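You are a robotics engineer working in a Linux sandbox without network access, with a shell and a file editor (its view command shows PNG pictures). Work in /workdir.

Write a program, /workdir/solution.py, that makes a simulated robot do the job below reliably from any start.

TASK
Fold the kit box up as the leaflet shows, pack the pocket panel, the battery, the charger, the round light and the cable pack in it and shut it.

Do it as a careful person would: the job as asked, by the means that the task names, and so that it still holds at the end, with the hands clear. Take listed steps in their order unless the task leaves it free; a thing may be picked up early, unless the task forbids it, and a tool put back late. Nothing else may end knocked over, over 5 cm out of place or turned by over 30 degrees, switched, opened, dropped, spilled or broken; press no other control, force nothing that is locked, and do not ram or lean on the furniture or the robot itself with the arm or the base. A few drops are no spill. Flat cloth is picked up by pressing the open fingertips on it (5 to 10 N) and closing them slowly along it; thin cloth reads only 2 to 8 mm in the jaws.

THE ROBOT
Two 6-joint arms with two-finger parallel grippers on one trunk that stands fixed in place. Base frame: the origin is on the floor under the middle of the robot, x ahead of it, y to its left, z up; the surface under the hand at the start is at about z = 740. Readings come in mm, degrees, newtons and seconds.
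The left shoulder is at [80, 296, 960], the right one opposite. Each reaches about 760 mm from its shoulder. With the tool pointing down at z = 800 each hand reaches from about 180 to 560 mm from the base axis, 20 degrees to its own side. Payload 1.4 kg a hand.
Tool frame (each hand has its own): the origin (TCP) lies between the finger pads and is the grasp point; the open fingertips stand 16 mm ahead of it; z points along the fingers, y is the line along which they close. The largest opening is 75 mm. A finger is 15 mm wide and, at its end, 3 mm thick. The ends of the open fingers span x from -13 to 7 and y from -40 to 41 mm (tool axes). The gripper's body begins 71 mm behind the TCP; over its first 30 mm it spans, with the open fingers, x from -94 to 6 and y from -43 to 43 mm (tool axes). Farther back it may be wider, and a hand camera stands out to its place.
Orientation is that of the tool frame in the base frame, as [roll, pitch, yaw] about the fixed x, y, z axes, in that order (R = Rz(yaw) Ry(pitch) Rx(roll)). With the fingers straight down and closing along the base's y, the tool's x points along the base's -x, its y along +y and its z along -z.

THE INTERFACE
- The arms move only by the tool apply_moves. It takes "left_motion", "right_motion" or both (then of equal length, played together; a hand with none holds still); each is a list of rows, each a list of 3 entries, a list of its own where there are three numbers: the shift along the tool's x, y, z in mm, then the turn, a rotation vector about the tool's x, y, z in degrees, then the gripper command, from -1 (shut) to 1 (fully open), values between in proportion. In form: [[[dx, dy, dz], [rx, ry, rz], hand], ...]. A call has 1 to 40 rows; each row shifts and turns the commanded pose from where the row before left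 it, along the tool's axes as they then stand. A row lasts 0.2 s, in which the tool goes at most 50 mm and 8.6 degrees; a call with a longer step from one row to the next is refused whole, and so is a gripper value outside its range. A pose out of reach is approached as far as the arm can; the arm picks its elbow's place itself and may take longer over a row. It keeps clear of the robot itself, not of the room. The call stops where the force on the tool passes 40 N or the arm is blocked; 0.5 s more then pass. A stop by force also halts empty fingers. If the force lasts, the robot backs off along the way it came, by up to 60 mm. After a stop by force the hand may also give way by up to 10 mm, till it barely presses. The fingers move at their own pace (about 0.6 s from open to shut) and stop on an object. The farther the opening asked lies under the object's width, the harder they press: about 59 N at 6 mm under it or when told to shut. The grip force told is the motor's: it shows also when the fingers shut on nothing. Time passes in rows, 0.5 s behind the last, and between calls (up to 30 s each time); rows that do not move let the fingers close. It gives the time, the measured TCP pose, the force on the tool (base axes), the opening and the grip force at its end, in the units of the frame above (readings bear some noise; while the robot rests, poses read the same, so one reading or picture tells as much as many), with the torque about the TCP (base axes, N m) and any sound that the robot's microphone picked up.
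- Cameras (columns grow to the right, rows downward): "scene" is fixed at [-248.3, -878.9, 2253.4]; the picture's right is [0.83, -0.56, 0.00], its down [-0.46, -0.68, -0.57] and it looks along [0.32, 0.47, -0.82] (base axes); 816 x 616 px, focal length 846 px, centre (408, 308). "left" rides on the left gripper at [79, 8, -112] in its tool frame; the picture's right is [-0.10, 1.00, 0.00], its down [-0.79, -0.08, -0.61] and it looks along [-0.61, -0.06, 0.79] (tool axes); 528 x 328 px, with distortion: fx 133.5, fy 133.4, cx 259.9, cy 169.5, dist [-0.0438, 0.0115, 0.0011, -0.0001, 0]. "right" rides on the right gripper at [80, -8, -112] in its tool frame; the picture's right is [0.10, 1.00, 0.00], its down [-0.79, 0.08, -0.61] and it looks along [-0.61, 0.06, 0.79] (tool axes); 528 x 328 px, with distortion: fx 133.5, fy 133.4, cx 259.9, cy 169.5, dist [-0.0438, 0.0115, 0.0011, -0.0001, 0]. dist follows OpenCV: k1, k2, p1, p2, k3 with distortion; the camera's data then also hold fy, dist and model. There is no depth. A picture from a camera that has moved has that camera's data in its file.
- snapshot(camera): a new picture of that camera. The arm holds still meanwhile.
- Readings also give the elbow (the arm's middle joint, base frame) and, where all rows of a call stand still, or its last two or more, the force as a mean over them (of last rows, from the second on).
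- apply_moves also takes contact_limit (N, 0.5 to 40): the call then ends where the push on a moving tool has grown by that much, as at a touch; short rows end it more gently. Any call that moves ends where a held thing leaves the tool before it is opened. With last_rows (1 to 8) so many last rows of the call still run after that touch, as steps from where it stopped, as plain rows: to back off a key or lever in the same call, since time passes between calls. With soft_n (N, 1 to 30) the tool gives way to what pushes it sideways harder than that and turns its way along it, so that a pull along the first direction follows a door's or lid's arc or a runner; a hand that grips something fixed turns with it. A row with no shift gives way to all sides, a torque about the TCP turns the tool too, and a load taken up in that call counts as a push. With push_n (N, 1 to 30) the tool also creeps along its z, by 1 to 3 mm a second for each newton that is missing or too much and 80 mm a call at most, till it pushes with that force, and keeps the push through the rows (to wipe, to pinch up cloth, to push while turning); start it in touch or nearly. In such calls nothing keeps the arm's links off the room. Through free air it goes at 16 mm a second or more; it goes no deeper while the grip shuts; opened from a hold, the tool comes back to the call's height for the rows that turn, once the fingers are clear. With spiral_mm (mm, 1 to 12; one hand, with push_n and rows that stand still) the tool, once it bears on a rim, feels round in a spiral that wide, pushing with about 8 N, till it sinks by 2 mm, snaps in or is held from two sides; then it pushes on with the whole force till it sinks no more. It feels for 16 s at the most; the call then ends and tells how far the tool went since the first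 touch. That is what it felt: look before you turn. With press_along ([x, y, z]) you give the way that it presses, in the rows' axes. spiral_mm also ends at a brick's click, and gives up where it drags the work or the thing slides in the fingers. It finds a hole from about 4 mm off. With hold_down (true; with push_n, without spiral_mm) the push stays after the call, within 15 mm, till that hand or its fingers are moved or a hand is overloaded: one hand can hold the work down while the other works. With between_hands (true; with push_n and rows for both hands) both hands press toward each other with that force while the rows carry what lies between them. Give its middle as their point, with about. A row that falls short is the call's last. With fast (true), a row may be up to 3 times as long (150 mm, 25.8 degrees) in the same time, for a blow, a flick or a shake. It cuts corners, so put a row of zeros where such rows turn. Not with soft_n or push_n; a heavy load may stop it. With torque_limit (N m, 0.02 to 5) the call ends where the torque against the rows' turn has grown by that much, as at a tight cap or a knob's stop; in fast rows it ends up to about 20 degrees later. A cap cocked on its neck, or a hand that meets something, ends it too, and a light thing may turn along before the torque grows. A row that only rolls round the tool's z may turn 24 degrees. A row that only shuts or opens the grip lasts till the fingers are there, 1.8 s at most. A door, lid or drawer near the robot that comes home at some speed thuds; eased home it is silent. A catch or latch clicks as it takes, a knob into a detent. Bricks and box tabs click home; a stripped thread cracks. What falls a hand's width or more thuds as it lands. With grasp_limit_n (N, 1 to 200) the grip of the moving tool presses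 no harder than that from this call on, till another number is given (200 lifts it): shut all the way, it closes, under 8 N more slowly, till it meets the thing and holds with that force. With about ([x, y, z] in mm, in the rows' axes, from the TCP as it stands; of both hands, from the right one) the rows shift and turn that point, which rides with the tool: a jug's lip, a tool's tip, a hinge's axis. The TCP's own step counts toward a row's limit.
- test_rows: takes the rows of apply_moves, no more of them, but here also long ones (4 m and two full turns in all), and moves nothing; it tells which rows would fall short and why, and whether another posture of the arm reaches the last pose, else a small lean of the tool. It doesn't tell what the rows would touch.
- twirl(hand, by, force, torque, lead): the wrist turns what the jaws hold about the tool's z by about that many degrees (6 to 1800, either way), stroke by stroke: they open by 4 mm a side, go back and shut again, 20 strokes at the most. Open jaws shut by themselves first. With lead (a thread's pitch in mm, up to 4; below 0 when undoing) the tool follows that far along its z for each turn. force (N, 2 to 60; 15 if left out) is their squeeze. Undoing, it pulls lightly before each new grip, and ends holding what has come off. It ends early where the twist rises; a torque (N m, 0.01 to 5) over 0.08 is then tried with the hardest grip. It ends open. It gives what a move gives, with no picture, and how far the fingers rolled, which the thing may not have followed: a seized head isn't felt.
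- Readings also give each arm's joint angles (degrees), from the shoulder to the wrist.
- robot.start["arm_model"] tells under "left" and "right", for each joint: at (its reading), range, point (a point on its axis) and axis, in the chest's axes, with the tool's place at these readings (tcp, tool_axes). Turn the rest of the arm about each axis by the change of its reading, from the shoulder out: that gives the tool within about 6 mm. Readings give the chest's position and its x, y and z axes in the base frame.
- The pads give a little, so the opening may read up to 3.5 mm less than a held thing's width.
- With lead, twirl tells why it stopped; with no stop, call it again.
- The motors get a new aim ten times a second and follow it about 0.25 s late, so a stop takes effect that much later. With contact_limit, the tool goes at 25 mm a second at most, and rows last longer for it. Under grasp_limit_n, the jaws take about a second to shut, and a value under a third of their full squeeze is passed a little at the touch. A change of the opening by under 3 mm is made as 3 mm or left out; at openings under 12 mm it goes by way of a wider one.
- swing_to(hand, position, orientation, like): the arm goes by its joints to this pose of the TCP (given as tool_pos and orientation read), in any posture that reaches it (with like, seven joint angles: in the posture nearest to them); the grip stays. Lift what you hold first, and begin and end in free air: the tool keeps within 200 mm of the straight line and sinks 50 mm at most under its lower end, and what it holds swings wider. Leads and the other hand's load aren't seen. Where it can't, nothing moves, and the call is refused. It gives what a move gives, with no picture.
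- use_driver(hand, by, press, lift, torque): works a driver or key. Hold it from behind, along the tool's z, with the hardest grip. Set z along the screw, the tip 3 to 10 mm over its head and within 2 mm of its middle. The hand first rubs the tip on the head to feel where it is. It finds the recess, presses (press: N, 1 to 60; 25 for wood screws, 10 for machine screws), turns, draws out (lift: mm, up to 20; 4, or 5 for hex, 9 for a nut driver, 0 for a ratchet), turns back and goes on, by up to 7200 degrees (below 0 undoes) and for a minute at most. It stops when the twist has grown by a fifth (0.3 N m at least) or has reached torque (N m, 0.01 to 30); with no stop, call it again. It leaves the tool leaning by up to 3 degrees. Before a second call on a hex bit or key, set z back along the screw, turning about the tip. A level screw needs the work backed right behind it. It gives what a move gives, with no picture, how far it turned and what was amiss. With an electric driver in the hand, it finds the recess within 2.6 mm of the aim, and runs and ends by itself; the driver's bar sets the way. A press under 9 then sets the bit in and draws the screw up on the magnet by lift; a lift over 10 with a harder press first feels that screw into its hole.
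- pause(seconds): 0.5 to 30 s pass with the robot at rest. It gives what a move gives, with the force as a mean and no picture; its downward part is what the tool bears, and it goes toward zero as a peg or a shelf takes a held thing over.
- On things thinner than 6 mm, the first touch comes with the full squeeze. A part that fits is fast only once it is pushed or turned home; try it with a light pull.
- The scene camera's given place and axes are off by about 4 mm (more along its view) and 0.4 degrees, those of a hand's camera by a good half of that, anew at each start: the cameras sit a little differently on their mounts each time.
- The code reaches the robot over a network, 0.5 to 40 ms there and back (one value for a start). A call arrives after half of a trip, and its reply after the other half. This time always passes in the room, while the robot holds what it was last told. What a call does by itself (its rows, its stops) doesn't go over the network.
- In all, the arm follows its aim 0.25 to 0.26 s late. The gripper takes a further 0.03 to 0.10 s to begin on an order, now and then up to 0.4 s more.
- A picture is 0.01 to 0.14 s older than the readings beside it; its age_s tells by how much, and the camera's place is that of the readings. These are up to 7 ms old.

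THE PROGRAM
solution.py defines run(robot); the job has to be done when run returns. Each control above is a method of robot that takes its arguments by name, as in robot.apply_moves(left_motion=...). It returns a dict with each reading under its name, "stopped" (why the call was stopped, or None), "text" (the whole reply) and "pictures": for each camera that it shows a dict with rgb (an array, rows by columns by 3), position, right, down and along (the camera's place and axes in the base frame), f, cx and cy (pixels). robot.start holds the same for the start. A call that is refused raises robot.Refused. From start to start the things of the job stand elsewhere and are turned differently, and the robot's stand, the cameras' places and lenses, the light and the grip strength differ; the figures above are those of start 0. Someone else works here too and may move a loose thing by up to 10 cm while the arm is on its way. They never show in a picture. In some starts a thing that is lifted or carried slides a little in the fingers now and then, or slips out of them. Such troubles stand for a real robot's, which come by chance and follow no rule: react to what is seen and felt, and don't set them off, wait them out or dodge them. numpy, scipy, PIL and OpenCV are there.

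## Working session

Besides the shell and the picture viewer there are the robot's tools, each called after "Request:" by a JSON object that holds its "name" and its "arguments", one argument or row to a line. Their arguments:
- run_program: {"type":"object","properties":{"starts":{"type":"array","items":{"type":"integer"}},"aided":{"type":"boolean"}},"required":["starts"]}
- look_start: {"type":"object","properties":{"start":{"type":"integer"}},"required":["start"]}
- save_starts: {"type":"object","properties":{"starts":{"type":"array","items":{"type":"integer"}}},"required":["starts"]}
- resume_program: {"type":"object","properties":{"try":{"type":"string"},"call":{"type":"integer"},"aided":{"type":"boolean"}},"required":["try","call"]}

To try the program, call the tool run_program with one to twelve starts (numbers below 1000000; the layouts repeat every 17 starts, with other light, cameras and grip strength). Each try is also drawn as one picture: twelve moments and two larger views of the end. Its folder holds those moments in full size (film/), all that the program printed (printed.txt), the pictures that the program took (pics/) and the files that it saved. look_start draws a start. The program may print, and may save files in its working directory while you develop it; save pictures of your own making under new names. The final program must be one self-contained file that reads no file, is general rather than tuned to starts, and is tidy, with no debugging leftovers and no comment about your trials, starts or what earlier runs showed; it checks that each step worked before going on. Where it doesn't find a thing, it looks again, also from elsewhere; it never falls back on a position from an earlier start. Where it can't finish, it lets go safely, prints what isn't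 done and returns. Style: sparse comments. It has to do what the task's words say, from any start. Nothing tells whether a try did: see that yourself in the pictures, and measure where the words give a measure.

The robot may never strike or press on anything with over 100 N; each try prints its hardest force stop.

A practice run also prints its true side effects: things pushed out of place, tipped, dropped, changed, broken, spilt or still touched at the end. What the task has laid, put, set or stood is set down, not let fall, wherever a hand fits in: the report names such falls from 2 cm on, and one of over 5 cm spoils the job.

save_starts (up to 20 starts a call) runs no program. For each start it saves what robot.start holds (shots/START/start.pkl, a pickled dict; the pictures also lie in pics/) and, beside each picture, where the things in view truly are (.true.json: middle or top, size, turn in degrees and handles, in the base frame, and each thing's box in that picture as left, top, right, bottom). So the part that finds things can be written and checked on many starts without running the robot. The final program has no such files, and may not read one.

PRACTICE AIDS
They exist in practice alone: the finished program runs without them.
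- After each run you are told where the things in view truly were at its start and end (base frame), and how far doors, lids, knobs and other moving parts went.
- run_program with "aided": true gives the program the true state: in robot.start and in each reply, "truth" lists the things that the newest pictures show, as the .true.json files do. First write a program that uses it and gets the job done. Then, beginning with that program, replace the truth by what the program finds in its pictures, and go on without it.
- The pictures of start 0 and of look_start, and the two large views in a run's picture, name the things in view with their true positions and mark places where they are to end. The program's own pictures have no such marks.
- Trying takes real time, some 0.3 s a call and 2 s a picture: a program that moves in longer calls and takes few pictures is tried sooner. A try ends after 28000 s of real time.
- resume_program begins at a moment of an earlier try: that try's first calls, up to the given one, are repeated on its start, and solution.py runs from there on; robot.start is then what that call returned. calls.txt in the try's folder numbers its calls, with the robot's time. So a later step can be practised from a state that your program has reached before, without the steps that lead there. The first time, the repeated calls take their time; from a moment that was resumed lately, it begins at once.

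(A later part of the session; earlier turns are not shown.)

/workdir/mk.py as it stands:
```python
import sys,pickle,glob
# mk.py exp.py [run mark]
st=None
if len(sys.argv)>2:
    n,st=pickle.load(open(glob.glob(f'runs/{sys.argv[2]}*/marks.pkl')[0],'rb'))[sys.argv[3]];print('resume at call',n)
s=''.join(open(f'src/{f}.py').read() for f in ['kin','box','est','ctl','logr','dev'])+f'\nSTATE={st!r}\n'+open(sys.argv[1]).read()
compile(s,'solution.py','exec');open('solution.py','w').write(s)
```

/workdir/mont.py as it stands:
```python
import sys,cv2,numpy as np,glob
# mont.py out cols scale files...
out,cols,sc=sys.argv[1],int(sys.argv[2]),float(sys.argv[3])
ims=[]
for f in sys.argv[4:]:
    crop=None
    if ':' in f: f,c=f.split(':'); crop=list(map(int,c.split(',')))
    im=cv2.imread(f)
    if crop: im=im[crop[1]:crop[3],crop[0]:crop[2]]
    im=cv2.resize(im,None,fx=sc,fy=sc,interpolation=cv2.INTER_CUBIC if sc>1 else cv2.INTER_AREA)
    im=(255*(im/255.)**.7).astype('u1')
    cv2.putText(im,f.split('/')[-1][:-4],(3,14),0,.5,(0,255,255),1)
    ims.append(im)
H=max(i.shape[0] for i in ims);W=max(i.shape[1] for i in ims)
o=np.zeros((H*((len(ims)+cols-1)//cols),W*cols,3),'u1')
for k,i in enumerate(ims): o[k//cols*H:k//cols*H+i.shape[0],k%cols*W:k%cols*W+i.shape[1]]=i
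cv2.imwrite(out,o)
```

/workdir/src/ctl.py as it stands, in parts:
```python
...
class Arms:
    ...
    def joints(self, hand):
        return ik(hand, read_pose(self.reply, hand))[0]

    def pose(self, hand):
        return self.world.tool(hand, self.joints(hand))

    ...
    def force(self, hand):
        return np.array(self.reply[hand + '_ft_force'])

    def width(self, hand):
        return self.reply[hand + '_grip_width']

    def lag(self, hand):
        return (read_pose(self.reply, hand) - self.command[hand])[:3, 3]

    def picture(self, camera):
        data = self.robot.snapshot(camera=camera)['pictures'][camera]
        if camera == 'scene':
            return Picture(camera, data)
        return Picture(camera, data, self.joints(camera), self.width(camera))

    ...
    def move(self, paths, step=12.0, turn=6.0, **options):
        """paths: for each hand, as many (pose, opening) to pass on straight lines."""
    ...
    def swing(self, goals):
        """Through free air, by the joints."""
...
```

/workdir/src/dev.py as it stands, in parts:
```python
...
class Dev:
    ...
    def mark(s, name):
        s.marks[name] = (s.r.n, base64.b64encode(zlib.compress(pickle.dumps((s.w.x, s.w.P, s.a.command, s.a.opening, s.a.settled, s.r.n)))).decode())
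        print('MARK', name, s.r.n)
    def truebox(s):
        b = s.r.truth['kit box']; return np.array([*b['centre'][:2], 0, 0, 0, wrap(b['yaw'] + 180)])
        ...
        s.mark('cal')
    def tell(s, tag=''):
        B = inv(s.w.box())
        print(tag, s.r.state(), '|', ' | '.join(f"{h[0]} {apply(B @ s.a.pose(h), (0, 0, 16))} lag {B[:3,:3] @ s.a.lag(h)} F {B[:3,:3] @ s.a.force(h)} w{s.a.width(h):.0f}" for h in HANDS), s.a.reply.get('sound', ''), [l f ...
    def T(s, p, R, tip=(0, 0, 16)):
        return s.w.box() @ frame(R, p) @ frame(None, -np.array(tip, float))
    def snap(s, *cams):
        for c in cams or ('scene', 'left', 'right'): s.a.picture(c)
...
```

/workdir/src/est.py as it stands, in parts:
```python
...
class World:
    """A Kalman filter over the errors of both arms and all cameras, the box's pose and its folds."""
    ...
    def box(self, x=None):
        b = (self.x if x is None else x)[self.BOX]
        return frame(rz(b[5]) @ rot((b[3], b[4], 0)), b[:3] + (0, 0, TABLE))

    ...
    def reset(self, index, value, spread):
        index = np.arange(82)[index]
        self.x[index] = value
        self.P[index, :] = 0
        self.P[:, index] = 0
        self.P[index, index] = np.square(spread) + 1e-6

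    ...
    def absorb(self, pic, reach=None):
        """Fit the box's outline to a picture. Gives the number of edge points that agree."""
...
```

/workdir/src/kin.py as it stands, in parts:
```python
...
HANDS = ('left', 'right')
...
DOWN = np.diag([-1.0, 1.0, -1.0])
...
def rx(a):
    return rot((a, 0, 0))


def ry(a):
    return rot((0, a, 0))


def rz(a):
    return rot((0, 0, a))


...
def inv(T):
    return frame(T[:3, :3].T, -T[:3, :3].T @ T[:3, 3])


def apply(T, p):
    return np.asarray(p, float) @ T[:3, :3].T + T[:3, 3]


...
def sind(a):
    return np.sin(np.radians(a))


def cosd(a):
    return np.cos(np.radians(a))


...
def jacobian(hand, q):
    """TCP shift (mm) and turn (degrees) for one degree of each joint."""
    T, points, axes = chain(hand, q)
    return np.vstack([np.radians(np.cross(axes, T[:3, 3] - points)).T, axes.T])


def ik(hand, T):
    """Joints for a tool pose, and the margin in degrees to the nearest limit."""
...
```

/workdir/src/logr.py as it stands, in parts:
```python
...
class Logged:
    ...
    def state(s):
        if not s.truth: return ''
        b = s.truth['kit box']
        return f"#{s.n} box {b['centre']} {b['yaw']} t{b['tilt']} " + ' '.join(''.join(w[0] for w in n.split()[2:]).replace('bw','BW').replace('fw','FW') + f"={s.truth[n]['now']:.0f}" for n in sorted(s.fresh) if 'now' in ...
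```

Request:
{"name": "resume_program", "arguments": {
  "try": "runs/004_start7",
  "call": 29,
  "aided": true
}}

```text
start 7: the program ran to its end; ended at 85 s after 37 calls; force stops 0; side effects: kb box is still touched; picture: runs/005_start7/film.png
truly, at the start (base frame, mm): kit box middle [473.0, 50.0, 741.0], turned 179.0 degrees; pocket panel middle [641.0, -398.0, 748.0], turned 122.0 degrees; kit box inside top [473.0, 48.0, 743.0], turned 179.0 degrees; battery middle [412.0, -359.0, 749.0], turned -60.0 degrees; charger middle [467.0, 505.0, 749.0], turned 126.0 degrees; round light middle [622.0, 303.0, 749.0], turned -10.0 degrees; cable pack middle [352.0, 330.0, 749.0], turned -107.0 degrees; kit box lid flap middle [466.0, -290.0, 741.0], turned to 0.0 degrees (shut 90.0, open 0.0); kit box right lid wing middle [350.0, -182.0, 741.0], turned to 0.0 degrees (shut 90.0, open 0.0); kit box lid middle [468.0, -181.0, 741.0], turned to 0.0 degrees (shut 90.0, open 0.0); kit box inner wall middle [477.0, 227.0, 741.0], turned to -0.0 degrees (shut 90.0, open 0.0); kit box right front ear middle [348.0, 170.0, 741.0], turned to -0.0 degrees (shut 90.0, open 0.0); kit box right back ear middle [343.0, -65.0, 741.0], turned to 0.0 degrees (shut 90.0, open 0.0)
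truly, at the end (base frame, mm): kit box middle [473.0, 50.0, 741.0], turned 179.0 degrees; pocket panel middle [641.0, -398.0, 748.0], turned 122.0 degrees; kit box inside top [473.0, 48.0, 743.0], turned 179.0 degrees; battery middle [412.0, -359.0, 749.0], turned -60.0 degrees; charger middle [467.0, 505.0, 749.0], turned 126.0 degrees; round light middle [622.0, 303.0, 749.0], turned -10.0 degrees; cable pack middle [352.0, 330.0, 749.0], turned -107.0 degrees; kit box inner wall middle [477.0, 228.0, 743.0], turned to 1.1 degrees (shut 90.0, open 0.0); kit box wall top middle [477.0, 198.0, 742.0], turned to 1.0 degrees (shut 90.0, open 0.0); kit box back wall middle [471.0, -68.0, 741.0], turned to 0.0 degrees (shut 90.0, open 0.0); kit box front wall middle [476.0, 168.0, 742.0], turned to 0.2 degrees (shut 90.0, open 0.0); kit box right side middle [345.0, 53.0, 742.0], turned to 0.0 degrees (shut 90.0, open 0.0); kit box left side middle [602.0, 47.0, 742.0], turned to 0.0 degrees (shut 90.0, open 0.0); kit box right back ear middle [343.0, -65.0, 742.0], turned to 0.0 degrees (shut 90.0, open 0.0); kit box left back ear middle [599.0, -70.0, 742.0], turned to 0.0 degrees (shut 90.0, open 0.0); kit box right front ear middle [348.0, 170.0, 742.0], turned to -0.0 degrees (shut 90.0, open 0.0)
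truly, parts that move: kit box lid flap turns from 90 (shut) to 0 (open) degrees: 0 at the start, 0 to 0 on the way, 0 at the end; kit box right lid wing turns from 90 (shut) to 0 (open) degrees: 0 at the start, 0 to 0 on the way, 0 at the end; kit box lid turns from 90 (shut) to 0 (open) degrees: 0 at the start, 0 to 0 on the way, 0 at the end; kit box inner wall turns from 90 (shut) to 0 (open) degrees: -0 at the start, -0 to 2.7 on the way, 1.1 at the end; kit box right front ear turns from 90 (shut) to 0 (open) degrees: -0 at the start, -0 to -0 on the way, -0 at the end; kit box right back ear turns from 90 (shut) to 0 (open) degrees: 0 at the start, 0 to 0 on the way, 0 at the end; kit box wall top turns from 90 (shut) to 0 (open) degrees: -0 at the start, -0 to 3.2 on the way, 1 at the end; kit box front wall turns from 90 (shut) to 0 (open) degrees: -0 at the start, -0 to 6.5 on the way, 0.2 at the end
FW=1 iw=1 wt=1 | l [ -1.5 191.8  43.9] lag [-1.4  0.8 -0.6] F [-4.1 -1.7  0.4] w75 | r [ -2.7 -39.4   0.3] lag [-2.4  0.4  8.3] F [-0.1 -3.   9.4] w0  
('push', 20, 10) #50 box [473.0, 50.0, 741.0] 179.0 t0 iw=1 wt=1 | l [  0.1 164.5  13. ] lag [0.2 6.3 1.4] F [-2.   2.7  4.9] w75 | r [ -2.6 -39.4   0.3] lag [-2.3  0.4  8.3] F [-0.2 -1.7  9.3] w0  
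up8 #51 box [473.0, 50.0, 741.0] 179.0 t0 FW=2 iw=1 wt=1 | l [ -0.1 164.5  16.8] lag [-0.1  6.2 -3.9] F [ 0.6  2.4 -1.4] w75 | r [ -2.7 -39.4   0.3] lag [-2.4  0.4  8.3] F [ 0.2 -2.8  9.7] w0  
up16 #52 box [473.0, 50.0, 741.0] 179.0 t0 FW=4 iw=2 wt=2 | l [ -0.  163.   23.2] lag [-0.1  7.7 -5.4] F [ 2.9  5.  -1.9] w75 | r [ -2.7 -39.4   0.3] lag [-2.4  0.4  8.3] F [ 1.1 -2.3  9.5] w0  
back #54 box [473.0, 50.0, 741.0] 179.0 t0 iw=1 wt=1 | l [  0.7 180.8  26.6] lag [ 0.7  0.9 -2.2] F [ 2.8  0.8 -1.5] w75 | r [ -2.7 -39.4   0.3] lag [-2.4  0.4  8.3] F [-0.7 -3.   9.5] w0  
('push', 35, 10) #56 box [473.0, 50.0, 741.0] 179.0 t0 iw=1 wt=1 | l [ -0.5 174.7  21.4] lag [-0.4 11.8  1.3] F [ 2.5 10.1 12. ] w75 | r [ -2.6 -39.4   0.3] lag [-2.3  0.4  8.3] F [-0.1 -1.4  9.8] w0  
up8 #57 box [473.0, 50.0, 741.0] 179.0 t0 iw=1 wt=1 | l [ -0.7 168.8  24.3] lag [-0.7  6.1 -4.9] F [-0.6  3.1 -0.2] w75 | r [ -2.6 -39.4   0.3] lag [-2.3  0.4  8.3] F [-0.3 -2.5  9.3] w0  
up16 #58 box [473.0, 50.0, 741.0] 179.0 t0 FW=4 iw=1 wt=2 | l [ -1.2 167.8  30.8] lag [-1.3  8.  -6.4] F [-0.3  5.1 -0.7] w75 | r [ -2.7 -39.4   0.3] lag [-2.4  0.4  8.3] F [-0.1 -2.9  9. ] w0  
back #60 box [473.0, 50.0, 741.0] 179.0 t0 iw=1 wt=1 | l [ -1.6 184.1  36.2] lag [-1.5 -0.3 -1.2] F [-1.8 -0.5 -0.4] w75 | r [ -2.7 -39.4   0.3] lag [-2.4  0.4  8.3] F [-0.4 -3.2  9. ] w0  
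('push', 50, 10) #62 box [473.0, 50.0, 741.0] 179.0 t0 FW=2 iw=1 wt=1 | l [  0.4 172.1  31.1] lag [0.4 3.2 3.5] F [3.4 8.5 8.5] w74 | r [ -2.6 -39.4   0.3] lag [-2.3  0.4  8.3] F [-0.8 -1.6  8.6] w0  
up8 #63 box [473.0, 50.0, 741.0] 179.0 t0 FW=4 iw=1 wt=2 | l [ -0.8 169.8  34. ] lag [-0.8  0.8 -2.7] F [-0.7  0.2 -0.4] w75 | r [ -2.7 -39.4   0.3] lag [-2.4  0.4  8.3] F [-0.6 -2.3  9.5] w0  
up16 #64 box [473.0, 50.0, 741.0] 179.0 t0 FW=6 iw=3 wt=3 | l [ -0.3 166.9  41.1] lag [-0.3  1.  -3.6] F [ 2.6  2.8 -1.6] w75 | r [ -2.6 -39.4   0.3] lag [-2.3  0.4  8.3] F [-0.2 -2.7  9.4] w0  
back #66 box [473.0, 50.0, 741.0] 179.0 t0 iw=1 wt=1 | l [ -0.6 189.2  44.7] lag [-0.6 -1.7 -0. ] F [-2.3 -1.5  0.8] w75 | r [ -2.6 -39.3   0.3] lag [-2.3  0.5  8.3] F [-0.7 -3.   8.8] w0  
real 51 cpu 2
```

```bash
cd /workdir; cut -d'|' -f1,2 runs/005*/printed.txt | head -14; python3 mont.py tmp/o.png 3 2.5 $(for f in $(ls runs/005*/pics/*left.png | tail -6); do echo $f:160,110,370,250; done)
```

```text
 #30 box [473.0, 50.0, 741.0] 179.0 t0  | l [ -0.5 224.   28.1] lag [-0.5 -1.  -1.9] F [ 4.3 -0.2 -1.5] w0 
('push', 20, 5) #32 box [473.0, 50.0, 741.0] 179.0 t0  | l [  0.2 174.   12.3] lag [ 0.2 10.6  0.7] F [-0.7  5.3  6.4] w75 
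up8 #33 box [473.0, 50.0, 741.0] 179.0 t0  | l [  0.  164.5  18.9] lag [-0.   1.6 -1.8] F [ 1.6 -0.1 -0.7] w75 
up16 #34 box [473.0, 50.0, 741.0] 179.0 t0  | l [ -0.5 160.2  25.9] lag [-0.5  0.2 -2.9] F [ 1.6 -0.6 -0.5] w75 
back #36 box [473.0, 50.0, 741.0] 179.0 t0  | l [ -1.4 178.5  26. ] lag [-1.4 -1.4 -2.8] F [ 2.1 -0.6 -0.6] w75 
('push', 35, 5) #38 box [473.0, 50.0, 741.0] 179.0 t0  | l [  0.6 176.8  22.4] lag [0.6 9.2 2.1] F [-0.4  7.7 10.3] w75 
up8 #39 box [473.0, 50.0, 741.0] 179.0 t0  | l [ -0.2 170.9  25.8] lag [-0.2  3.3 -3.5] F [ 3.   2.  -1.4] w75 
up16 #40 box [473.0, 50.0, 741.0] 179.0 t0  | l [  0.4 165.5  35. ] lag [ 0.4  1.1 -2.4] F [ 0.1  0.  -0.6] w75 
back #42 box [473.0, 50.0, 741.0] 179.0 t0  | l [  1.1 184.8  37. ] lag [ 1.1  0.5 -0.5] F [-2.4 -0.8 -0.1] w75 
('push', 50, 5) #44 box [473.0, 50.0, 741.0] 179.0 t0  | l [ -0.2 179.   31.5] lag [-0.2  5.1  3.8] F [ 4.6 10.7  9.5] w74 
up8 #45 box [473.0, 50.0, 741.0] 179.0 t0  | l [ -0.4 177.3  32.9] lag [-0.4  3.3 -3.7] F [ 4.   4.7 -0.2] w75 
up16 #46 box [473.0, 50.0, 741.0] 179.0 t0 FW=2 iw=1 wt=1 | l [ -0.8 176.3  39.5] lag [-0.8  5.2 -5. ] F [ 2.4  3.3 -1.2] w75 
back #48 box [473.0, 50.0, 741.0] 179.0 t0 FW=1 iw=1 wt=1 | l [ -1.5 191.8  43.9] lag [-1.4  0.8 -0.6] F [-4.1 -1.7  0.4] w75 
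('push', 20, 10) #50 box [473.0, 50.0, 741.0] 179.0 t0 iw=1 wt=1 | l [  0.1 164.5  13. ] lag [0.2 6.3 1.4] F [-2.   2.7  4.9] w75 
```

View /workdir/tmp/o.png

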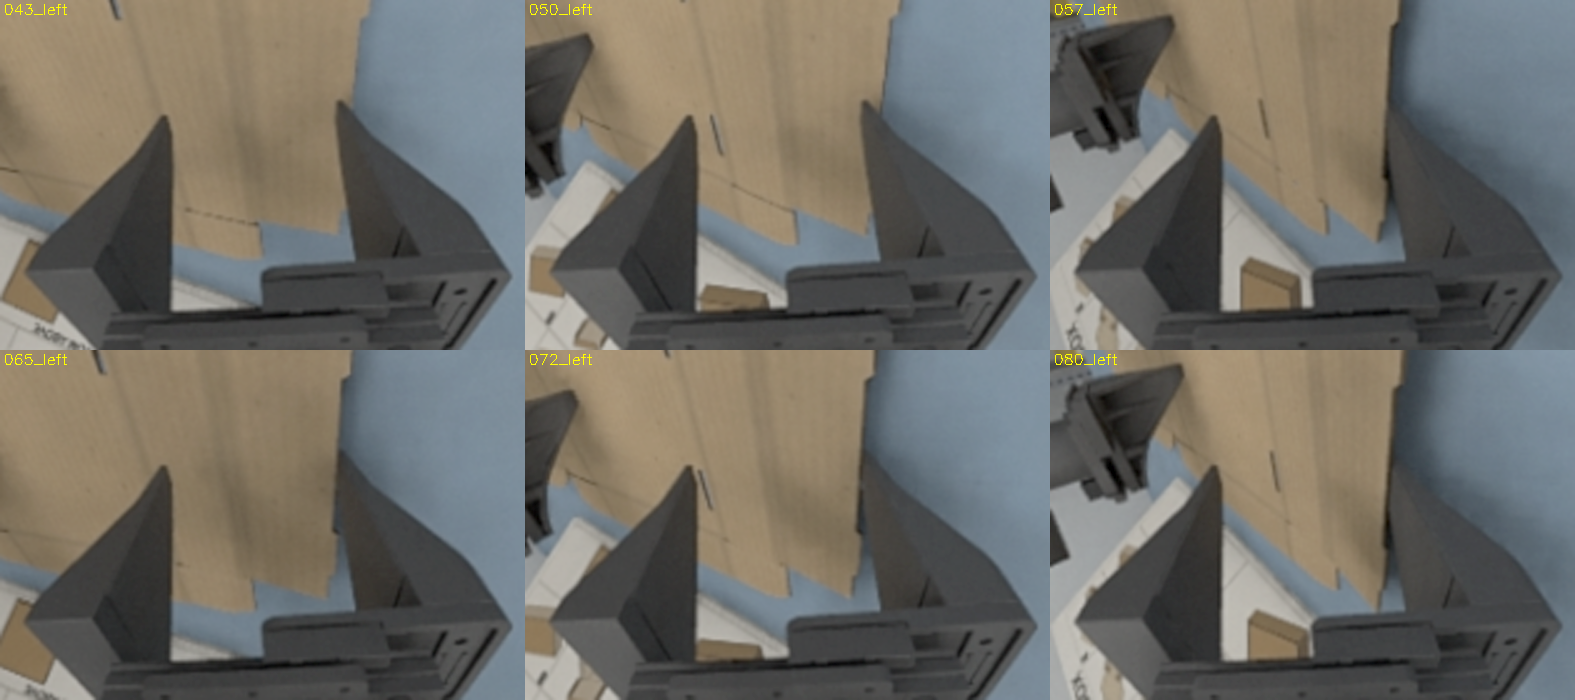

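```bash
cd /workdir; python3 - <<'E'
s=open('src/dev.py').read()
a=s.index("    def tell");b=s.index("    def T(")
s=s[:a]+'''    def tell(s, tag='', hands=HANDS):
        B = inv(s.w.box())
        print(tag, s.r.state(), '|', ' | '.join(f"{h[0]} {apply(B @ s.a.pose(h), s.tip[h])} lag {B[:3,:3] @ s.a.lag(h)} F {B[:3,:3] @ s.a.force(h)} w{s.a.width(h):.0f}" for h in hands), *[l for l in s.a.reply['text'].split('\\n') if 'click' in l or 'thud' in l or 'sound' in l])
    tip = {h: (0, 0, 16) for h in HANDS}
'''+s[b:]
open('src/dev.py','w').write(s)
s=open('src/logr.py').read()
s=s.replace('''box {b['centre']} {b['yaw']} t{b['tilt']} "''','''box {' '.join(f'{v:.0f}' for v in b['centre'])} {b['yaw']:.0f} t{b['tilt']} "''')
open('src/logr.py','w').write(s)
E
cat > exp/e3.py <<'E'
def main(d):
    a=d.a
    a.move({'right':[(d.T((0,-40,20),rx(15)@DOWN),0),(d.T((0,-75,20),rx(35)@rz(60)@DOWN),0),(d.T((0,-75,-6),rx(35)@rz(60)@DOWN),0)],'left':[(d.T((0,225,30),DOWN),0)]*3}); d.tell()
    tip=d.tip['left']=(0,-37.5,16)
    R=ry(-50)@rz(-90)@DOWN
    def go(*ps,R=R,**k): a.move({'left':[(d.T(p,R,tip),75) for p in ps]},**k)
    a.swing({'left':(d.T((-170,60,30),R,tip),75)})
    go((-162,60,6),free=True)
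    go((-160,60,1.5),(-143,60,1.5),step=3); d.tell('push')
    P=lambda f,r: (-101.5-r*cosd(f)-1.5*sind(f),60,1.5+r*sind(f)-1.5*cosd(f))
    go(P(10,40),step=3); d.tell(10)
    last=10
    for f in (30,60,90,110,130,150):
        go(*[P(g,38) for g in range(last,f+1,10)],step=6); d.tell(f,['left'])
        last=max(10,f-70)
        go(*[P(g,38) for g in range(f-10,last-1,-10)],step=8); d.tell('  rel',[])
        d.r.pause(seconds=5);d.tell('  5s',[])
        if f==90: d.snap(); d.r.pause(seconds=30);d.tell('  30s',[])
    d.snap()
E
python3 mk.py exp/e3.py 004 held
```

```text
resume at call 29
```

Request:
{"name": "resume_program", "arguments": {
  "try": "runs/004_start7",
  "call": 29,
  "aided": true
}}

```text
start 7: the program ran to its end; ended at 140 s after 30 calls; force stops 0; side effects: kb box is still touched; picture: runs/006_start7/film.png
truly, at the start (base frame, mm): kit box middle [473.0, 50.0, 741.0], turned 179.0 degrees; pocket panel middle [641.0, -398.0, 748.0], turned 122.0 degrees; kit box inside top [473.0, 48.0, 743.0], turned 179.0 degrees; battery middle [412.0, -359.0, 749.0], turned -60.0 degrees; charger middle [467.0, 505.0, 749.0], turned 126.0 degrees; round light middle [622.0, 303.0, 749.0], turned -10.0 degrees; cable pack middle [352.0, 330.0, 749.0], turned -107.0 degrees; kit box lid flap middle [466.0, -290.0, 741.0], turned to 0.0 degrees (shut 90.0, open 0.0); kit box right lid wing middle [350.0, -182.0, 741.0], turned to 0.0 degrees (shut 90.0, open 0.0); kit box lid middle [468.0, -181.0, 741.0], turned to 0.0 degrees (shut 90.0, open 0.0); kit box inner wall middle [477.0, 227.0, 741.0], turned to -0.0 degrees (shut 90.0, open 0.0); kit box right front ear middle [348.0, 170.0, 741.0], turned to -0.0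 degrees (shut 90.0, open 0.0); kit box right back ear middle [343.0, -65.0, 741.0], turned to 0.0 degrees (shut 90.0, open 0.0)
truly, at the end (base frame, mm): kit box middle [482.0, 55.0, 741.0], turned 177.0 degrees; pocket panel middle [641.0, -398.0, 748.0], turned 122.0 degrees; kit box inside top [482.0, 53.0, 743.0], turned 177.0 degrees; charger middle [467.0, 505.0, 749.0], turned 126.0 degrees; round light middle [622.0, 303.0, 749.0], turned -10.0 degrees; cable pack middle [352.0, 330.0, 749.0], turned -107.0 degrees; kit box back wall middle [476.0, -63.0, 741.0], turned to 0.0 degrees (shut 90.0, open 0.0); kit box right side middle [354.0, 61.0, 742.0], turned to 0.9 degrees (shut 90.0, open 0.0); kit box right front ear middle [359.0, 178.0, 742.0], turned to -0.0 degrees (shut 90.0, open 0.0); kit box right back ear middle [349.0, -57.0, 742.0], turned to 0.0 degrees (shut 90.0, open 0.0); kit box left back ear middle [604.0, -68.0, 742.0], turned to 0.1 degrees (shut 90.0, open 0.0); kit box front wall middle [487.0, 173.0, 742.0], turned to 0.0 degrees (shut 90.0, open 0.0); kit box lid middle [471.0, -176.0, 742.0], turned to -0.0 degrees (shut 90.0, open 0.0); kit box left side middle [610.0, 49.0, 742.0], turned to 0.1 degrees (shut 90.0, open 0.0); kit box wall top middle [488.0, 203.0, 742.0], turned to 0.0 degrees (shut 90.0, open 0.0); kit box inner wall middle [489.0, 232.0, 742.0], turned to -0.0 degrees (shut 90.0, open 0.0)
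truly, parts that move: kit box lid flap turns from 90 (shut) to 0 (open) degrees: 0 at the start, 0 to 0 on the way, 0 at the end; kit box right lid wing turns from 90 (shut) to 0 (open) degrees: 0 at the start, 0 to 0 on the way, 0 at the end; kit box lid turns from 90 (shut) to 0 (open) degrees: 0 at the start, -0.1 to 0 on the way, -0 at the end; kit box inner wall turns from 90 (shut) to 0 (open) degrees: -0 at the start, -0 to -0 on the way, -0 at the end; kit box right front ear turns from 90 (shut) to 0 (open) degrees: -0 at the start, -0 to -0 on the way, -0 at the end; kit box right back ear turns from 90 (shut) to 0 (open) degrees: 0 at the start, 0 to 0 on the way, 0 at the end; kit box back wall turns from 90 (shut) to 0 (open) degrees: 0 at the start, 0 to 0.1 on the way, 0 at the end; kit box wall top turns from 90 (shut) to 0 (open) degrees: -0 at the start, -0 to -0 on the way, 0 at the end
 #30 box 474 51 741 179 t0  | l [ -0.6 224.3  28.1] lag [-0.6 -0.7 -1.9] F [ 1.4 -0.2 -0.8] w0 | r [ -2.5 -73.1   2.5] lag [-2.3  1.5  8.3] F [-3.9 -6.  14.7] w0
push #33 box 480 53 741 178 t0  | l [-147.1   65.8    1.4] lag [-3.8  4.8 -0.1] F [-9.1  0.   9.7] w75 | r [  2.4 -70.4   2.9] lag [2.5 4.1 8.7] F [-0.6 -3.2 10.1] w0
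10 #34 box 480 54 741 178 t0 rs=1 | l [-146.1   66.     3. ] lag [-4.3  5.2 -4.2] F [-2.7 -0.4 -1.2] w75 | r [  2.6 -70.1   3. ] lag [2.6 4.4 8.8] F [-0.7 -3.  10.4] w0
30 #35 box 482 54 741 178 t0 rs=1 | l [-135.6   59.1   18.6] lag [-0.5 -0.8 -0.6] F [ 0.1 -1.4 -2.2] w75
  rel #36 box 482 54 741 178 t0 rs=1 | 
  5s #37 box 482 54 741 178 t0 rs=1 | 
60 #38 box 482 54 741 178 t0 rs=1 | l [-121.8   60.1   33.5] lag [-0.2  0.  -0.1] F [-0.6 -0.4 -2.8] w75
  rel #39 box 482 54 741 178 t0 rs=1 | 
  5s #40 box 482 54 741 178 t0 rs=1 | 
90 #41 box 482 54 741 178 t0 rs=1 | l [-103.8   58.9   39.4] lag [-1.  -1.2  0. ] F [-0.5 -0.   1.3] w75
  rel #42 box 482 54 741 178 t0 rs=1 | 
  5s #43 box 482 54 741 178 t0 rs=1 | 
  30s #47 box 482 55 741 177 t0 rs=1 | 
110 #48 box 482 55 741 177 t0 rs=1 | l [-91.3  59.   37.1] lag [-1.5 -1.1 -0.5] F [-0.5  1.1  0.4] w75
  rel #49 box 482 55 741 177 t0 rs=1 | 
  5s #50 box 482 55 741 177 t0 rs=1 | 
130 #51 box 482 55 741 177 t0 rs=1 | l [-81.3  59.3  31.7] lag [-3.2 -0.8  0.2] F [-1.1  0.5  0.8] w75
  rel #52 box 482 55 741 177 t0 rs=1 | 
  5s #53 box 482 55 741 177 t0 rs=1 | 
150 #54 box 482 55 741 177 t0 rs=1 | l [-71.   59.2  21.7] lag [-1.6 -0.9 -0.1] F [-0.8  0.7  0.5] w75
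  rel #55 box 482 55 741 177 t0 rs=1 | 
  5s #56 box 482 55 741 177 t0 rs=1 | 
real 79 cpu 2
```

```bash
cd /workdir; head -n 16 runs/006*/printed.txt
```

```text
 #30 box 474 51 741 179 t0  | l [ -0.6 224.3  28.1] lag [-0.6 -0.7 -1.9] F [ 1.4 -0.2 -0.8] w0 | r [ -2.5 -73.1   2.5] lag [-2.3  1.5  8.3] F [-3.9 -6.  14.7] w0
push #33 box 480 53 741 178 t0  | l [-147.1   65.8    1.4] lag [-3.8  4.8 -0.1] F [-9.1  0.   9.7] w75 | r [  2.4 -70.4   2.9] lag [2.5 4.1 8.7] F [-0.6 -3.2 10.1] w0
10 #34 box 480 54 741 178 t0 rs=1 | l [-146.1   66.     3. ] lag [-4.3  5.2 -4.2] F [-2.7 -0.4 -1.2] w75 | r [  2.6 -70.1   3. ] lag [2.6 4.4 8.8] F [-0.7 -3.  10.4] w0
30 #35 box 482 54 741 178 t0 rs=1 | l [-135.6   59.1   18.6] lag [-0.5 -0.8 -0.6] F [ 0.1 -1.4 -2.2] w75
  rel #36 box 482 54 741 178 t0 rs=1 | 
  5s #37 box 482 54 741 178 t0 rs=1 | 
60 #38 box 482 54 741 178 t0 rs=1 | l [-121.8   60.1   33.5] lag [-0.2  0.  -0.1] F [-0.6 -0.4 -2.8] w75
  rel #39 box 482 54 741 178 t0 rs=1 | 
  5s #40 box 482 54 741 178 t0 rs=1 | 
90 #41 box 482 54 741 178 t0 rs=1 | l [-103.8   58.9   39.4] lag [-1.  -1.2  0. ] F [-0.5 -0.   1.3] w75
  rel #42 box 482 54 741 178 t0 rs=1 | 
  5s #43 box 482 54 741 178 t0 rs=1 | 
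  30s #47 box 482 55 741 177 t0 rs=1 | 
110 #48 box 482 55 741 177 t0 rs=1 | l [-91.3  59.   37.1] lag [-1.5 -1.1 -0.5] F [-0.5  1.1  0.4] w75
  rel #49 box 482 55 741 177 t0 rs=1 | 
  5s #50 box 482 55 741 177 t0 rs=1 | 
```

```bash
cd /workdir; cat > exp/e3.py <<'E'
def main(d):
    a=d.a
    a.move({'right':[(d.T((0,-40,20),rx(15)@DOWN),0),(d.T((20,-20,20),rx(35)@rz(60)@DOWN),0),(d.T((20,-20,-14),rx(35)@rz(60)@DOWN),0)],'left':[(d.T((0,225,30),DOWN),0)]*3}); d.tell()
    tip=d.tip['left']=(0,-37.5,16)
    R=ry(-25)@rz(-90)@DOWN
    def go(*ps,R=R,**k): a.move({'left':[(d.T(p,R,tip),75) for p in ps]},**k)
    a.swing({'left':(d.T((-170,160,30),R,tip),75)})
    Y=40
    go((-162,Y,30),(-158,Y,6),free=True)
    d.mark('pre')
    go((-157,Y,0),(-142,Y,0),step=3); d.tell('push')
    P=lambda f,r: (-101.5-r*cosd(f)-1.5*sind(f),Y,1.5+r*sind(f)-1.5*cosd(f))
    for f in (10,20,30,45):
        go(P(f,38),step=3); d.tell(f,['left'])
    go(P(45,65),(-165,Y,4));d.tell('rel')
    go((-140,Y,4),step=5);d.tell('under')
    last=10
    for f in (60,90,110,130,150):
        go(*[P(g,38) for g in range(last,f+1,10)],step=6); d.tell(f,['left'])
        last=max(10,f-70)
        go(*[P(g,38) for g in range(f-10,last-1,-10)],step=8); d.tell('  rel',[])
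        if f==90: d.snap(); d.r.pause(seconds=20);d.tell('  20s',[])
    d.snap()
E
python3 mk.py exp/e3.py 004 held
```

```text
resume at call 29
```

Request:
{"name": "resume_program", "arguments": {
  "try": "runs/004_start7",
  "call": 29,
  "aided": true
}}

```text
start 7: the program ran to its end; ended at 104 s after 27 calls; force stops 0; side effects: kb box is still touched; picture: runs/007_start7/film.png
truly, at the start (base frame, mm): kit box middle [473.0, 50.0, 741.0], turned 179.0 degrees; pocket panel middle [641.0, -398.0, 748.0], turned 122.0 degrees; kit box inside top [473.0, 48.0, 743.0], turned 179.0 degrees; battery middle [412.0, -359.0, 749.0], turned -60.0 degrees; charger middle [467.0, 505.0, 749.0], turned 126.0 degrees; round light middle [622.0, 303.0, 749.0], turned -10.0 degrees; cable pack middle [352.0, 330.0, 749.0], turned -107.0 degrees; kit box lid flap middle [466.0, -290.0, 741.0], turned to 0.0 degrees (shut 90.0, open 0.0); kit box right lid wing middle [350.0, -182.0, 741.0], turned to 0.0 degrees (shut 90.0, open 0.0); kit box lid middle [468.0, -181.0, 741.0], turned to 0.0 degrees (shut 90.0, open 0.0); kit box inner wall middle [477.0, 227.0, 741.0], turned to -0.0 degrees (shut 90.0, open 0.0); kit box right front ear middle [348.0, 170.0, 741.0], turned to -0.0 degrees (shut 90.0, open 0.0); kit box right back ear middle [343.0, -65.0, 741.0], turned to 0.0 degrees (shut 90.0, open 0.0)
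truly, at the end (base frame, mm): kit box middle [477.0, 57.0, 741.0], turned 178.0 degrees; pocket panel middle [641.0, -398.0, 748.0], turned 122.0 degrees; kit box inside top [477.0, 55.0, 743.0], turned 178.0 degrees; battery middle [412.0, -359.0, 749.0], turned -60.0 degrees; charger middle [467.0, 505.0, 749.0], turned 126.0 degrees; round light middle [622.0, 303.0, 749.0], turned -10.0 degrees; cable pack middle [352.0, 330.0, 749.0], turned -107.0 degrees; kit box right side middle [349.0, 61.0, 742.0], turned to 0.1 degrees (shut 90.0, open 0.0); kit box back wall middle [473.0, -62.0, 741.0], turned to 0.0 degrees (shut 90.0, open 0.0); kit box left side middle [605.0, 52.0, 742.0], turned to 0.1 degrees (shut 90.0, open 0.0); kit box right front ear middle [353.0, 178.0, 742.0], turned to -0.0 degrees (shut 90.0, open 0.0); kit box front wall middle [481.0, 175.0, 741.0], turned to -0.0 degrees (shut 90.0, open 0.0); kit box left back ear middle [601.0, -65.0, 742.0], turned to 0.1 degrees (shut 90.0, open 0.0); kit box wall top middle [482.0, 205.0, 742.0], turned to -0.0 degrees (shut 90.0, open 0.0); kit box right back ear middle [346.0, -57.0, 742.0], turned to 0.1 degrees (shut 90.0, open 0.0); kit box inner wall middle [483.0, 234.0, 742.0], turned to -0.0 degrees (shut 90.0, open 0.0)
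truly, parts that move: kit box lid flap turns from 90 (shut) to 0 (open) degrees: 0 at the start, 0 to 0 on the way, 0 at the end; kit box right lid wing turns from 90 (shut) to 0 (open) degrees: 0 at the start, 0 to 0 on the way, 0 at the end; kit box lid turns from 90 (shut) to 0 (open) degrees: 0 at the start, 0 to 0 on the way, 0 at the end; kit box inner wall turns from 90 (shut) to 0 (open) degrees: -0 at the start, -0 to -0 on the way, -0 at the end; kit box right front ear turns from 90 (shut) to 0 (open) degrees: -0 at the start, -0 to -0 on the way, -0 at the end; kit box right back ear turns from 90 (shut) to 0 (open) degrees: 0 at the start, 0 to 0.1 on the way, 0.1 at the end; kit box back wall turns from 90 (shut) to 0 (open) degrees: 0 at the start, 0 to 0 on the way, 0 at the end; kit box wall top turns from 90 (shut) to 0 (open) degrees: -0 at the start, -0 to -0 on the way, -0 at the end
 #30 box 475 52 741 179 t0  | l [ -0.6 224.2  27.6] lag [-0.6 -0.8 -2.4] F [ 1.2 -0.2 -0.9] w0 | r [ 18.  -16.9   0.7] lag [-1.7  2.6 14.5] F [-4.5 -9.1 20.9] w0
MARK pre 32
push #33 box 475 53 741 179 t0  | l [-156.4   41.     0.3] lag [-12.9   1.1  -1.1] F [-9.3 -2.1 15.3] w75 | r [ 18.1 -16.    1.1] lag [-1.5  3.5 14.9] F [-1.  -5.8 17.9] w0
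10 #34 box 476 54 741 178 t0  | l [-150.8   42.8    2.9] lag [-10.3   2.8  -5. ] F [-2.8  0.3 -1.2] w75
20 #35 box 476 54 741 178 t0  | l [-140.6   39.3   10.6] lag [-2.6 -0.6 -2.8] F [-0.4 -0.8 -1. ] w75
30 #36 box 476 54 741 178 t0  | l [-135.7   38.7   17.2] lag [-0.4 -1.2 -2.2] F [ 0.   0.  -1.2] w75
45 #37 box 476 54 741 178 t0  | l [-130.6   37.9   26.1] lag [-1.2 -2.  -1.2] F [ 1.8 -2.  -1.6] w75
rel #38 box 476 54 741 178 t0  | l [-165.4   40.4    3. ] lag [-0.4  0.3 -1. ] F [0.1 1.  1.2] w75 | r [ 18.5 -15.    1.1] lag [-1.1  4.4 14.9] F [-0.6 -5.8 17.1] w0
under #39 box 477 55 741 178 t0  | l [-149.9   43.     1.4] lag [-8.8  3.  -3.6] F [-5.   1.5  1.4] w75 | r [ 19.5 -14.1   1.2] lag [-0.2  5.3 15. ] F [-1.3 -5.1 16.9] w0
60 #40 box 477 56 741 178 t0  | l [-122.2   39.5   32.9] lag [-0.4 -0.4 -0.8] F [-1.   0.6 -0. ] w75
  rel #41 box 477 56 741 178 t0  | 
90 #42 box 477 56 741 178 t0  | l [-103.3   38.8   38.7] lag [-0.5 -1.2 -0.6] F [-0.4  0.9  0.9] w75
  rel #43 box 477 56 741 178 t0  | 
  20s #47 box 477 56 741 178 t0  | 
110 #48 box 477 56 741 178 t0  | l [-89.5  39.7  37.5] lag [ 0.2 -0.3 -0. ] F [-1.5  2.1  1.6] w75
  rel #49 box 477 56 741 178 t0  | 
130 #50 box 477 56 741 178 t0  | l [-78.3  39.9  30.8] lag [-0.2 -0.2 -0.7] F [-3.1  1.8  0.7] w75
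  rel #51 box 477 56 741 178 t0  | 
150 #52 box 477 56 741 178 t0  | l [-68.7  38.7  22.2] lag [ 0.5 -1.4  0.5] F [-1.8  1.2  2.3] w75
  rel #53 box 477 57 741 178 t0  | 
real 59 cpu 2
```

```bash
cd /workdir; sed -i "s/{s.truth\[n\]\['now'\]:.0f}/{s.truth[n]['now']:.{int(abs(s.truth[n]['now'])<10)}f}/" src/logr.py
cat > exp/e3.py <<'E'
def jt(d,h):
    q=d.a.joints(h);J=jacobian(h,q);r=d.a.reply
    with np.printoptions(precision=2): print('    dq',q-ik(h,d.a.command[h])[0],'tau',(J[:3].T*180/np.pi/1000)@r[h+'_ft_force']+J[3:].T@r[h+'_torque'])
def main(d):
    a=d.a
    tip=d.tip['left']=(0,-37.5,16)
    Y=40
    jt(d,'right')
    for th in (25,5):
        R=ry(-th)@rz(-90)@DOWN
        def go(*ps,R=R,**k): a.move({'left':[(d.T(p,R,tip),75) for p in ps]},**k)
        d.w.reset(World.BOX,d.truebox(),[1,1,0,0,0,.5]);print(d.w.absorb(a.picture('left')),d.w.x[World.BOX])
        go((-160,Y,12),(-160,Y,6))
        for z in (4,3,2,1): go((-160,Y,z));d.tell(z,['left'])
        for x in (-155,-150,-146,-142): go((x,Y,1));d.tell(x,['left']);jt(d,'left')
        for z in (2,3,4,5,6,8,10,12): go((-142,Y,z));d.tell(z,['left'])
        go((-165,Y,12))
E
python3 mk.py exp/e3.py 007 pre
```

```text
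resume at call 32
```

Request:
{"name": "resume_program", "arguments": {
  "try": "runs/007_start7",
  "call": 32,
  "aided": true
}}

```text
start 7: the program ran to its end; ended at 71 s after 38 calls; force stops 0; side effects: kb box is still touched; picture: runs/008_start7/film.png
truly, at the start (base frame, mm): kit box middle [473.0, 50.0, 741.0], turned 179.0 degrees; pocket panel middle [641.0, -398.0, 748.0], turned 122.0 degrees; kit box inside top [473.0, 48.0, 743.0], turned 179.0 degrees; battery middle [412.0, -359.0, 749.0], turned -60.0 degrees; charger middle [467.0, 505.0, 749.0], turned 126.0 degrees; round light middle [622.0, 303.0, 749.0], turned -10.0 degrees; cable pack middle [352.0, 330.0, 749.0], turned -107.0 degrees; kit box lid flap middle [466.0, -290.0, 741.0], turned to 0.0 degrees (shut 90.0, open 0.0); kit box right lid wing middle [350.0, -182.0, 741.0], turned to 0.0 degrees (shut 90.0, open 0.0); kit box lid middle [468.0, -181.0, 741.0], turned to 0.0 degrees (shut 90.0, open 0.0); kit box inner wall middle [477.0, 227.0, 741.0], turned to -0.0 degrees (shut 90.0, open 0.0); kit box right front ear middle [348.0, 170.0, 741.0], turned to -0.0 degrees (shut 90.0, open 0.0); kit box right back ear middle [343.0, -65.0, 741.0], turned to 0.0 degrees (shut 90.0, open 0.0)
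truly, at the end (base frame, mm): kit box middle [476.0, 55.0, 741.0], turned 178.0 degrees; pocket panel middle [641.0, -398.0, 748.0], turned 122.0 degrees; kit box inside top [476.0, 53.0, 743.0], turned 178.0 degrees; battery middle [412.0, -359.0, 749.0], turned -60.0 degrees; charger middle [467.0, 505.0, 749.0], turned 126.0 degrees; round light middle [622.0, 303.0, 749.0], turned -10.0 degrees; cable pack middle [352.0, 330.0, 749.0], turned -107.0 degrees; kit box right side middle [348.0, 59.0, 742.0], turned to 1.3 degrees (shut 90.0, open 0.0); kit box right front ear middle [351.0, 176.0, 742.0], turned to -0.0 degrees (shut 90.0, open 0.0); kit box back wall middle [473.0, -63.0, 741.0], turned to 0.0 degrees (shut 90.0, open 0.0); kit box left side middle [604.0, 52.0, 742.0], turned to 0.1 degrees (shut 90.0, open 0.0); kit box left back ear middle [601.0, -66.0, 742.0], turned to 0.1 degrees (shut 90.0, open 0.0); kit box front wall middle [479.0, 173.0, 741.0], turned to -0.0 degrees (shut 90.0, open 0.0); kit box right back ear middle [345.0, -59.0, 742.0], turned to 0.1 degrees (shut 90.0, open 0.0); kit box wall top middle [480.0, 203.0, 742.0], turned to -0.0 degrees (shut 90.0, open 0.0); kit box left front ear middle [607.0, 169.0, 742.0], turned to 0.0 degrees (shut 90.0, open 0.0)
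truly, parts that move: kit box lid flap turns from 90 (shut) to 0 (open) degrees: 0 at the start, 0 to 0 on the way, 0 at the end; kit box right lid wing turns from 90 (shut) to 0 (open) degrees: 0 at the start, 0 to 0 on the way, 0 at the end; kit box lid turns from 90 (shut) to 0 (open) degrees: 0 at the start, 0 to 0 on the way, 0 at the end; kit box inner wall turns from 90 (shut) to 0 (open) degrees: -0 at the start, -0 to -0 on the way, -0 at the end; kit box right front ear turns from 90 (shut) to 0 (open) degrees: -0 at the start, -0 to -0 on the way, -0 at the end; kit box right back ear turns from 90 (shut) to 0 (open) degrees: 0 at the start, 0 to 0.1 on the way, 0.1 at the end; kit box back wall turns from 90 (shut) to 0 (open) degrees: 0 at the start, 0 to 0 on the way, 0 at the end; kit box wall top turns from 90 (shut) to 0 (open) degrees: -0 at the start, -0 to -0 on the way, -0 at the end
1] lag [-10.3   2.   -4. ] F [-1.3 -0.1  2. ] w75
6 #47 box 475 54 741 179 t0  | l [-153.4   41.6    2.2] lag [-10.2   1.8  -4.9] F [-4.   1.6  0.8] w75
8 #48 box 475 54 741 179 t0  | l [-153.3   41.7    3.3] lag [-10.1   1.8  -5.8] F [-1.6 -0.4 -1.3] w75
10 #49 box 475 54 741 179 t0  | l [-147.2   41.3    7.8] lag [-4.6  1.3 -2.7] F [-0.7  0.4 -0.8] w75
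12 #50 box 475 54 741 179 t0  | l [-144.1   40.8   10.1] lag [-1.9  0.8 -2.1] F [ 2.3 -2.6 -1.9] w75
148 [474.9  53.6   0.   -0.   -0.   -1.2]
4 #54 box 475 54 741 179 t0  | l [-159.4   39.9    4.5] lag [0.5 0.  0.7] F [0.1 1.2 0.2] w75
3 #55 box 475 54 741 179 t0  | l [-159.7   40.6    2.9] lag [0.2 0.7 0. ] F [ 0.5 -1.1 -0.3] w75
2 #56 box 475 54 741 179 t0  | l [-159.8   40.7    2.4] lag [0.1 0.8 0.6] F [-0.6  0.3  1.9] w75
1 #57 box 475 54 741 179 t0  | l [-160.6   41.3    0.9] lag [-0.7  1.4  0.1] F [ 1.8 -1.9 -0.9] w75
-155 #58 box 475 54 741 179 t0  | l [-156.7   41.2    1.1] lag [-1.7  1.3 -0. ] F [-1.5  1.1  1.1] w75
    dq [ 0.02 -0.18  0.35  0.03 -0.02  0.25] tau [0.06 0.02 0.59 0.48 0.01 0.1 ]
-150 #59 box 475 54 741 179 t0  | l [-153.4   41.6    0.9] lag [-3.3  1.7 -0.4] F [-2.8  1.9  1.2] w75
    dq [-0.03 -0.18  0.46  0.21 -0.15  0.31] tau [0.03 0.27 1.17 0.83 0.01 0.12]
-146 #60 box 475 54 741 179 t0  | l [-152.9   41.7    0.7] lag [-6.6  1.9 -1. ] F [-3.7  1.2  0.4] w75
    dq [-0.17 -0.07  0.42  0.8  -0.46  0.66] tau [-0.33  0.59  1.4   0.87 -0.22  0.19]
-142 #61 box 475 54 741 179 t0  | l [-152.4   42.2    0.9] lag [-9.9  2.7 -1.3] F [-4.9  2.4  0.4] w75
    dq [-0.17 -0.07  0.47  1.42 -0.91  0.9 ] tau [-0.26  0.91  2.06  1.26 -0.19  0.19]
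2 #62 box 475 55 741 179 t0 rs=0.6 | l [-151.7   42.2    1.4] lag [-9.2  2.6 -1.8] F [-3.2  0.4 -0.7] w75
3 #63 box 476 55 741 178 t0 rs=0.8 | l [-151.6   42.3    1.6] lag [-9.1  2.8 -2.6] F [-3.4  1.  -1.3] w75
4 #64 box 476 55 741 178 t0 rs=1.4 | l [-151.9   42.5    2.6] lag [-9.3  2.9 -2.6] F [-1.7 -0.  -2.4] w75
5 #65 box 476 55 741 178 t0 rs=2.1 | l [-151.9   42.6    3.2] lag [-9.3  2.9 -3. ] F [-1.5  1.  -2.1] w75
6 #66 box 476 55 741 178 t0 rs=2.6 | l [-152.    42.3    3.9] lag [-9.4  2.6 -3.3] F [-1.9  1.  -1.5] w75
8 #67 box 476 55 741 178 t0 rs=1.3 | l [-145.9   39.3    6.9] lag [-3.8 -0.4 -1.4] F [ 2.  -2.2 -1.3] w75
10 #68 box 476 55 741 178 t0 rs=1.3 | l [-144.6   39.     7.6] lag [-2.5 -0.8 -2.6] F [ 0.8 -1.7 -1.2] w75
12 #69 box 476 55 741 178 t0 rs=1.3 | l [-144.    38.8    9.9] lag [-2.  -1.  -2.2] F [-0.2 -0.7 -0.8] w75
real 30 cpu 2
```

```bash
cd /workdir; head -n 22 runs/008*/printed.txt; head -3 runs/007*/calls.txt;  tail -3 runs/007*/calls.txt
```

```text
    dq [-0.33 -0.92 -1.05  2.06  2.34 -1.18] tau [-2.24 -8.08 -3.4   0.36  0.63 -0.24]
146 [475.   53.1  -0.   -0.   -0.   -1.1]
4 #35 box 475 53 741 179 t0  | l [-159.9   39.1    4.6] lag [-0.  -0.9  0.8] F [0.2 0.4 0.2] w75
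3 #36 box 475 53 741 179 t0  | l [-159.    39.7    4.6] lag [ 0.9 -0.3  1.7] F [-0.4 -0.   0.2] w75
2 #37 box 475 53 741 179 t0  | l [-159.9   40.1    2.6] lag [-0.   0.   0.7] F [-0.4 -0.8  1.9] w75
1 #38 box 475 53 741 179 t0  | l [-160.    40.     1.8] lag [-0.1 -0.1  0.9] F [0.1 1.1 0.5] w75
-155 #39 box 475 53 741 179 t0  | l [-159.4   40.7    1.4] lag [-4.2  0.5  0.2] F [-3.7  0.2  3.6] w75
    dq [-0.5  -0.21  0.16  0.81  0.19  0.49] tau [-0.67 -0.57  0.5   0.55 -0.14  0.08]
-150 #40 box 475 53 741 179 t0  | l [-158.9   41.3    1. ] lag [-8.1  1.1 -0.6] F [-7.  -0.6 11. ] w75
    dq [-0.53 -0.34  0.12  1.88 -0.66  0.66] tau [-1.55 -2.52 -0.11  0.84 -0.3   0.15]
-146 #41 box 475 53 741 179 t0  | l [-158.6   41.4    0.9] lag [-11.3   1.5  -1.2] F [-8.5 -0.8 12.7] w75
    dq [-0.44 -0.62  0.27  2.49 -1.57  0.93] tau [-1.83 -2.83  0.03  1.08 -0.4   0.23]
-142 #42 box 475 53 741 179 t0  | l [-158.3   41.7    0.7] lag [-14.6   1.7  -1.8] F [-9.7 -1.3 14.5] w75
    dq [-0.57 -0.7   0.27  3.25 -2.04  1.2 ] tau [-2.22 -3.26 -0.04  1.24 -0.56  0.26]
2 #43 box 475 53 741 179 t0  | l [-158.2   41.7    0.9] lag [-14.5   1.7  -2.7] F [-8.3 -1.9 12.8] w75
3 #44 box 475 53 741 179 t0  | l [-158.2   41.6    0.9] lag [-14.5   1.6  -3.7] F [-8.9 -1.6 12.2] w75
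4 #45 box 475 53 741 179 t0  | l [-158.1   41.5    1.2] lag [-14.4   1.5  -4.4] F [-8.3 -1.9 10.8] w75
5 #46 box 475 54 741 179 t0  | l [-153.5   41.8    2.1] lag [-10.3   2.   -4. ] F [-1.3 -0.1  2. ] w75
6 #47 box 475 54 741 179 t0  | l [-153.4   41.6    2.2] lag [-10.2   1.8  -4.9] F [-4.   1.6  0.8] w75
8 #48 box 475 54 741 179 t0  | l [-153.3   41.7    3.3] lag [-10.1   1.8  -5.8] F [-1.6 -0.4 -1.3] w75
10 #49 box 475 54 741 179 t0  | l [-147.2   41.3    7.8] lag [-4.6  1.3 -2.7] F [-0.7  0.4 -0.8] w75
12 #50 box 475 54 741 179 t0  | l [-144.1   40.8   10.1] lag [-1.9  0.8 -2.1] F [ 2.3 -2.6 -1.9] w75
1 1.4 s apply_moves
2 1.4 s snapshot
3 4.8 s apply_moves
54 103.8 s snapshot
55 103.9 s snapshot
56 103.9 s snapshot
```

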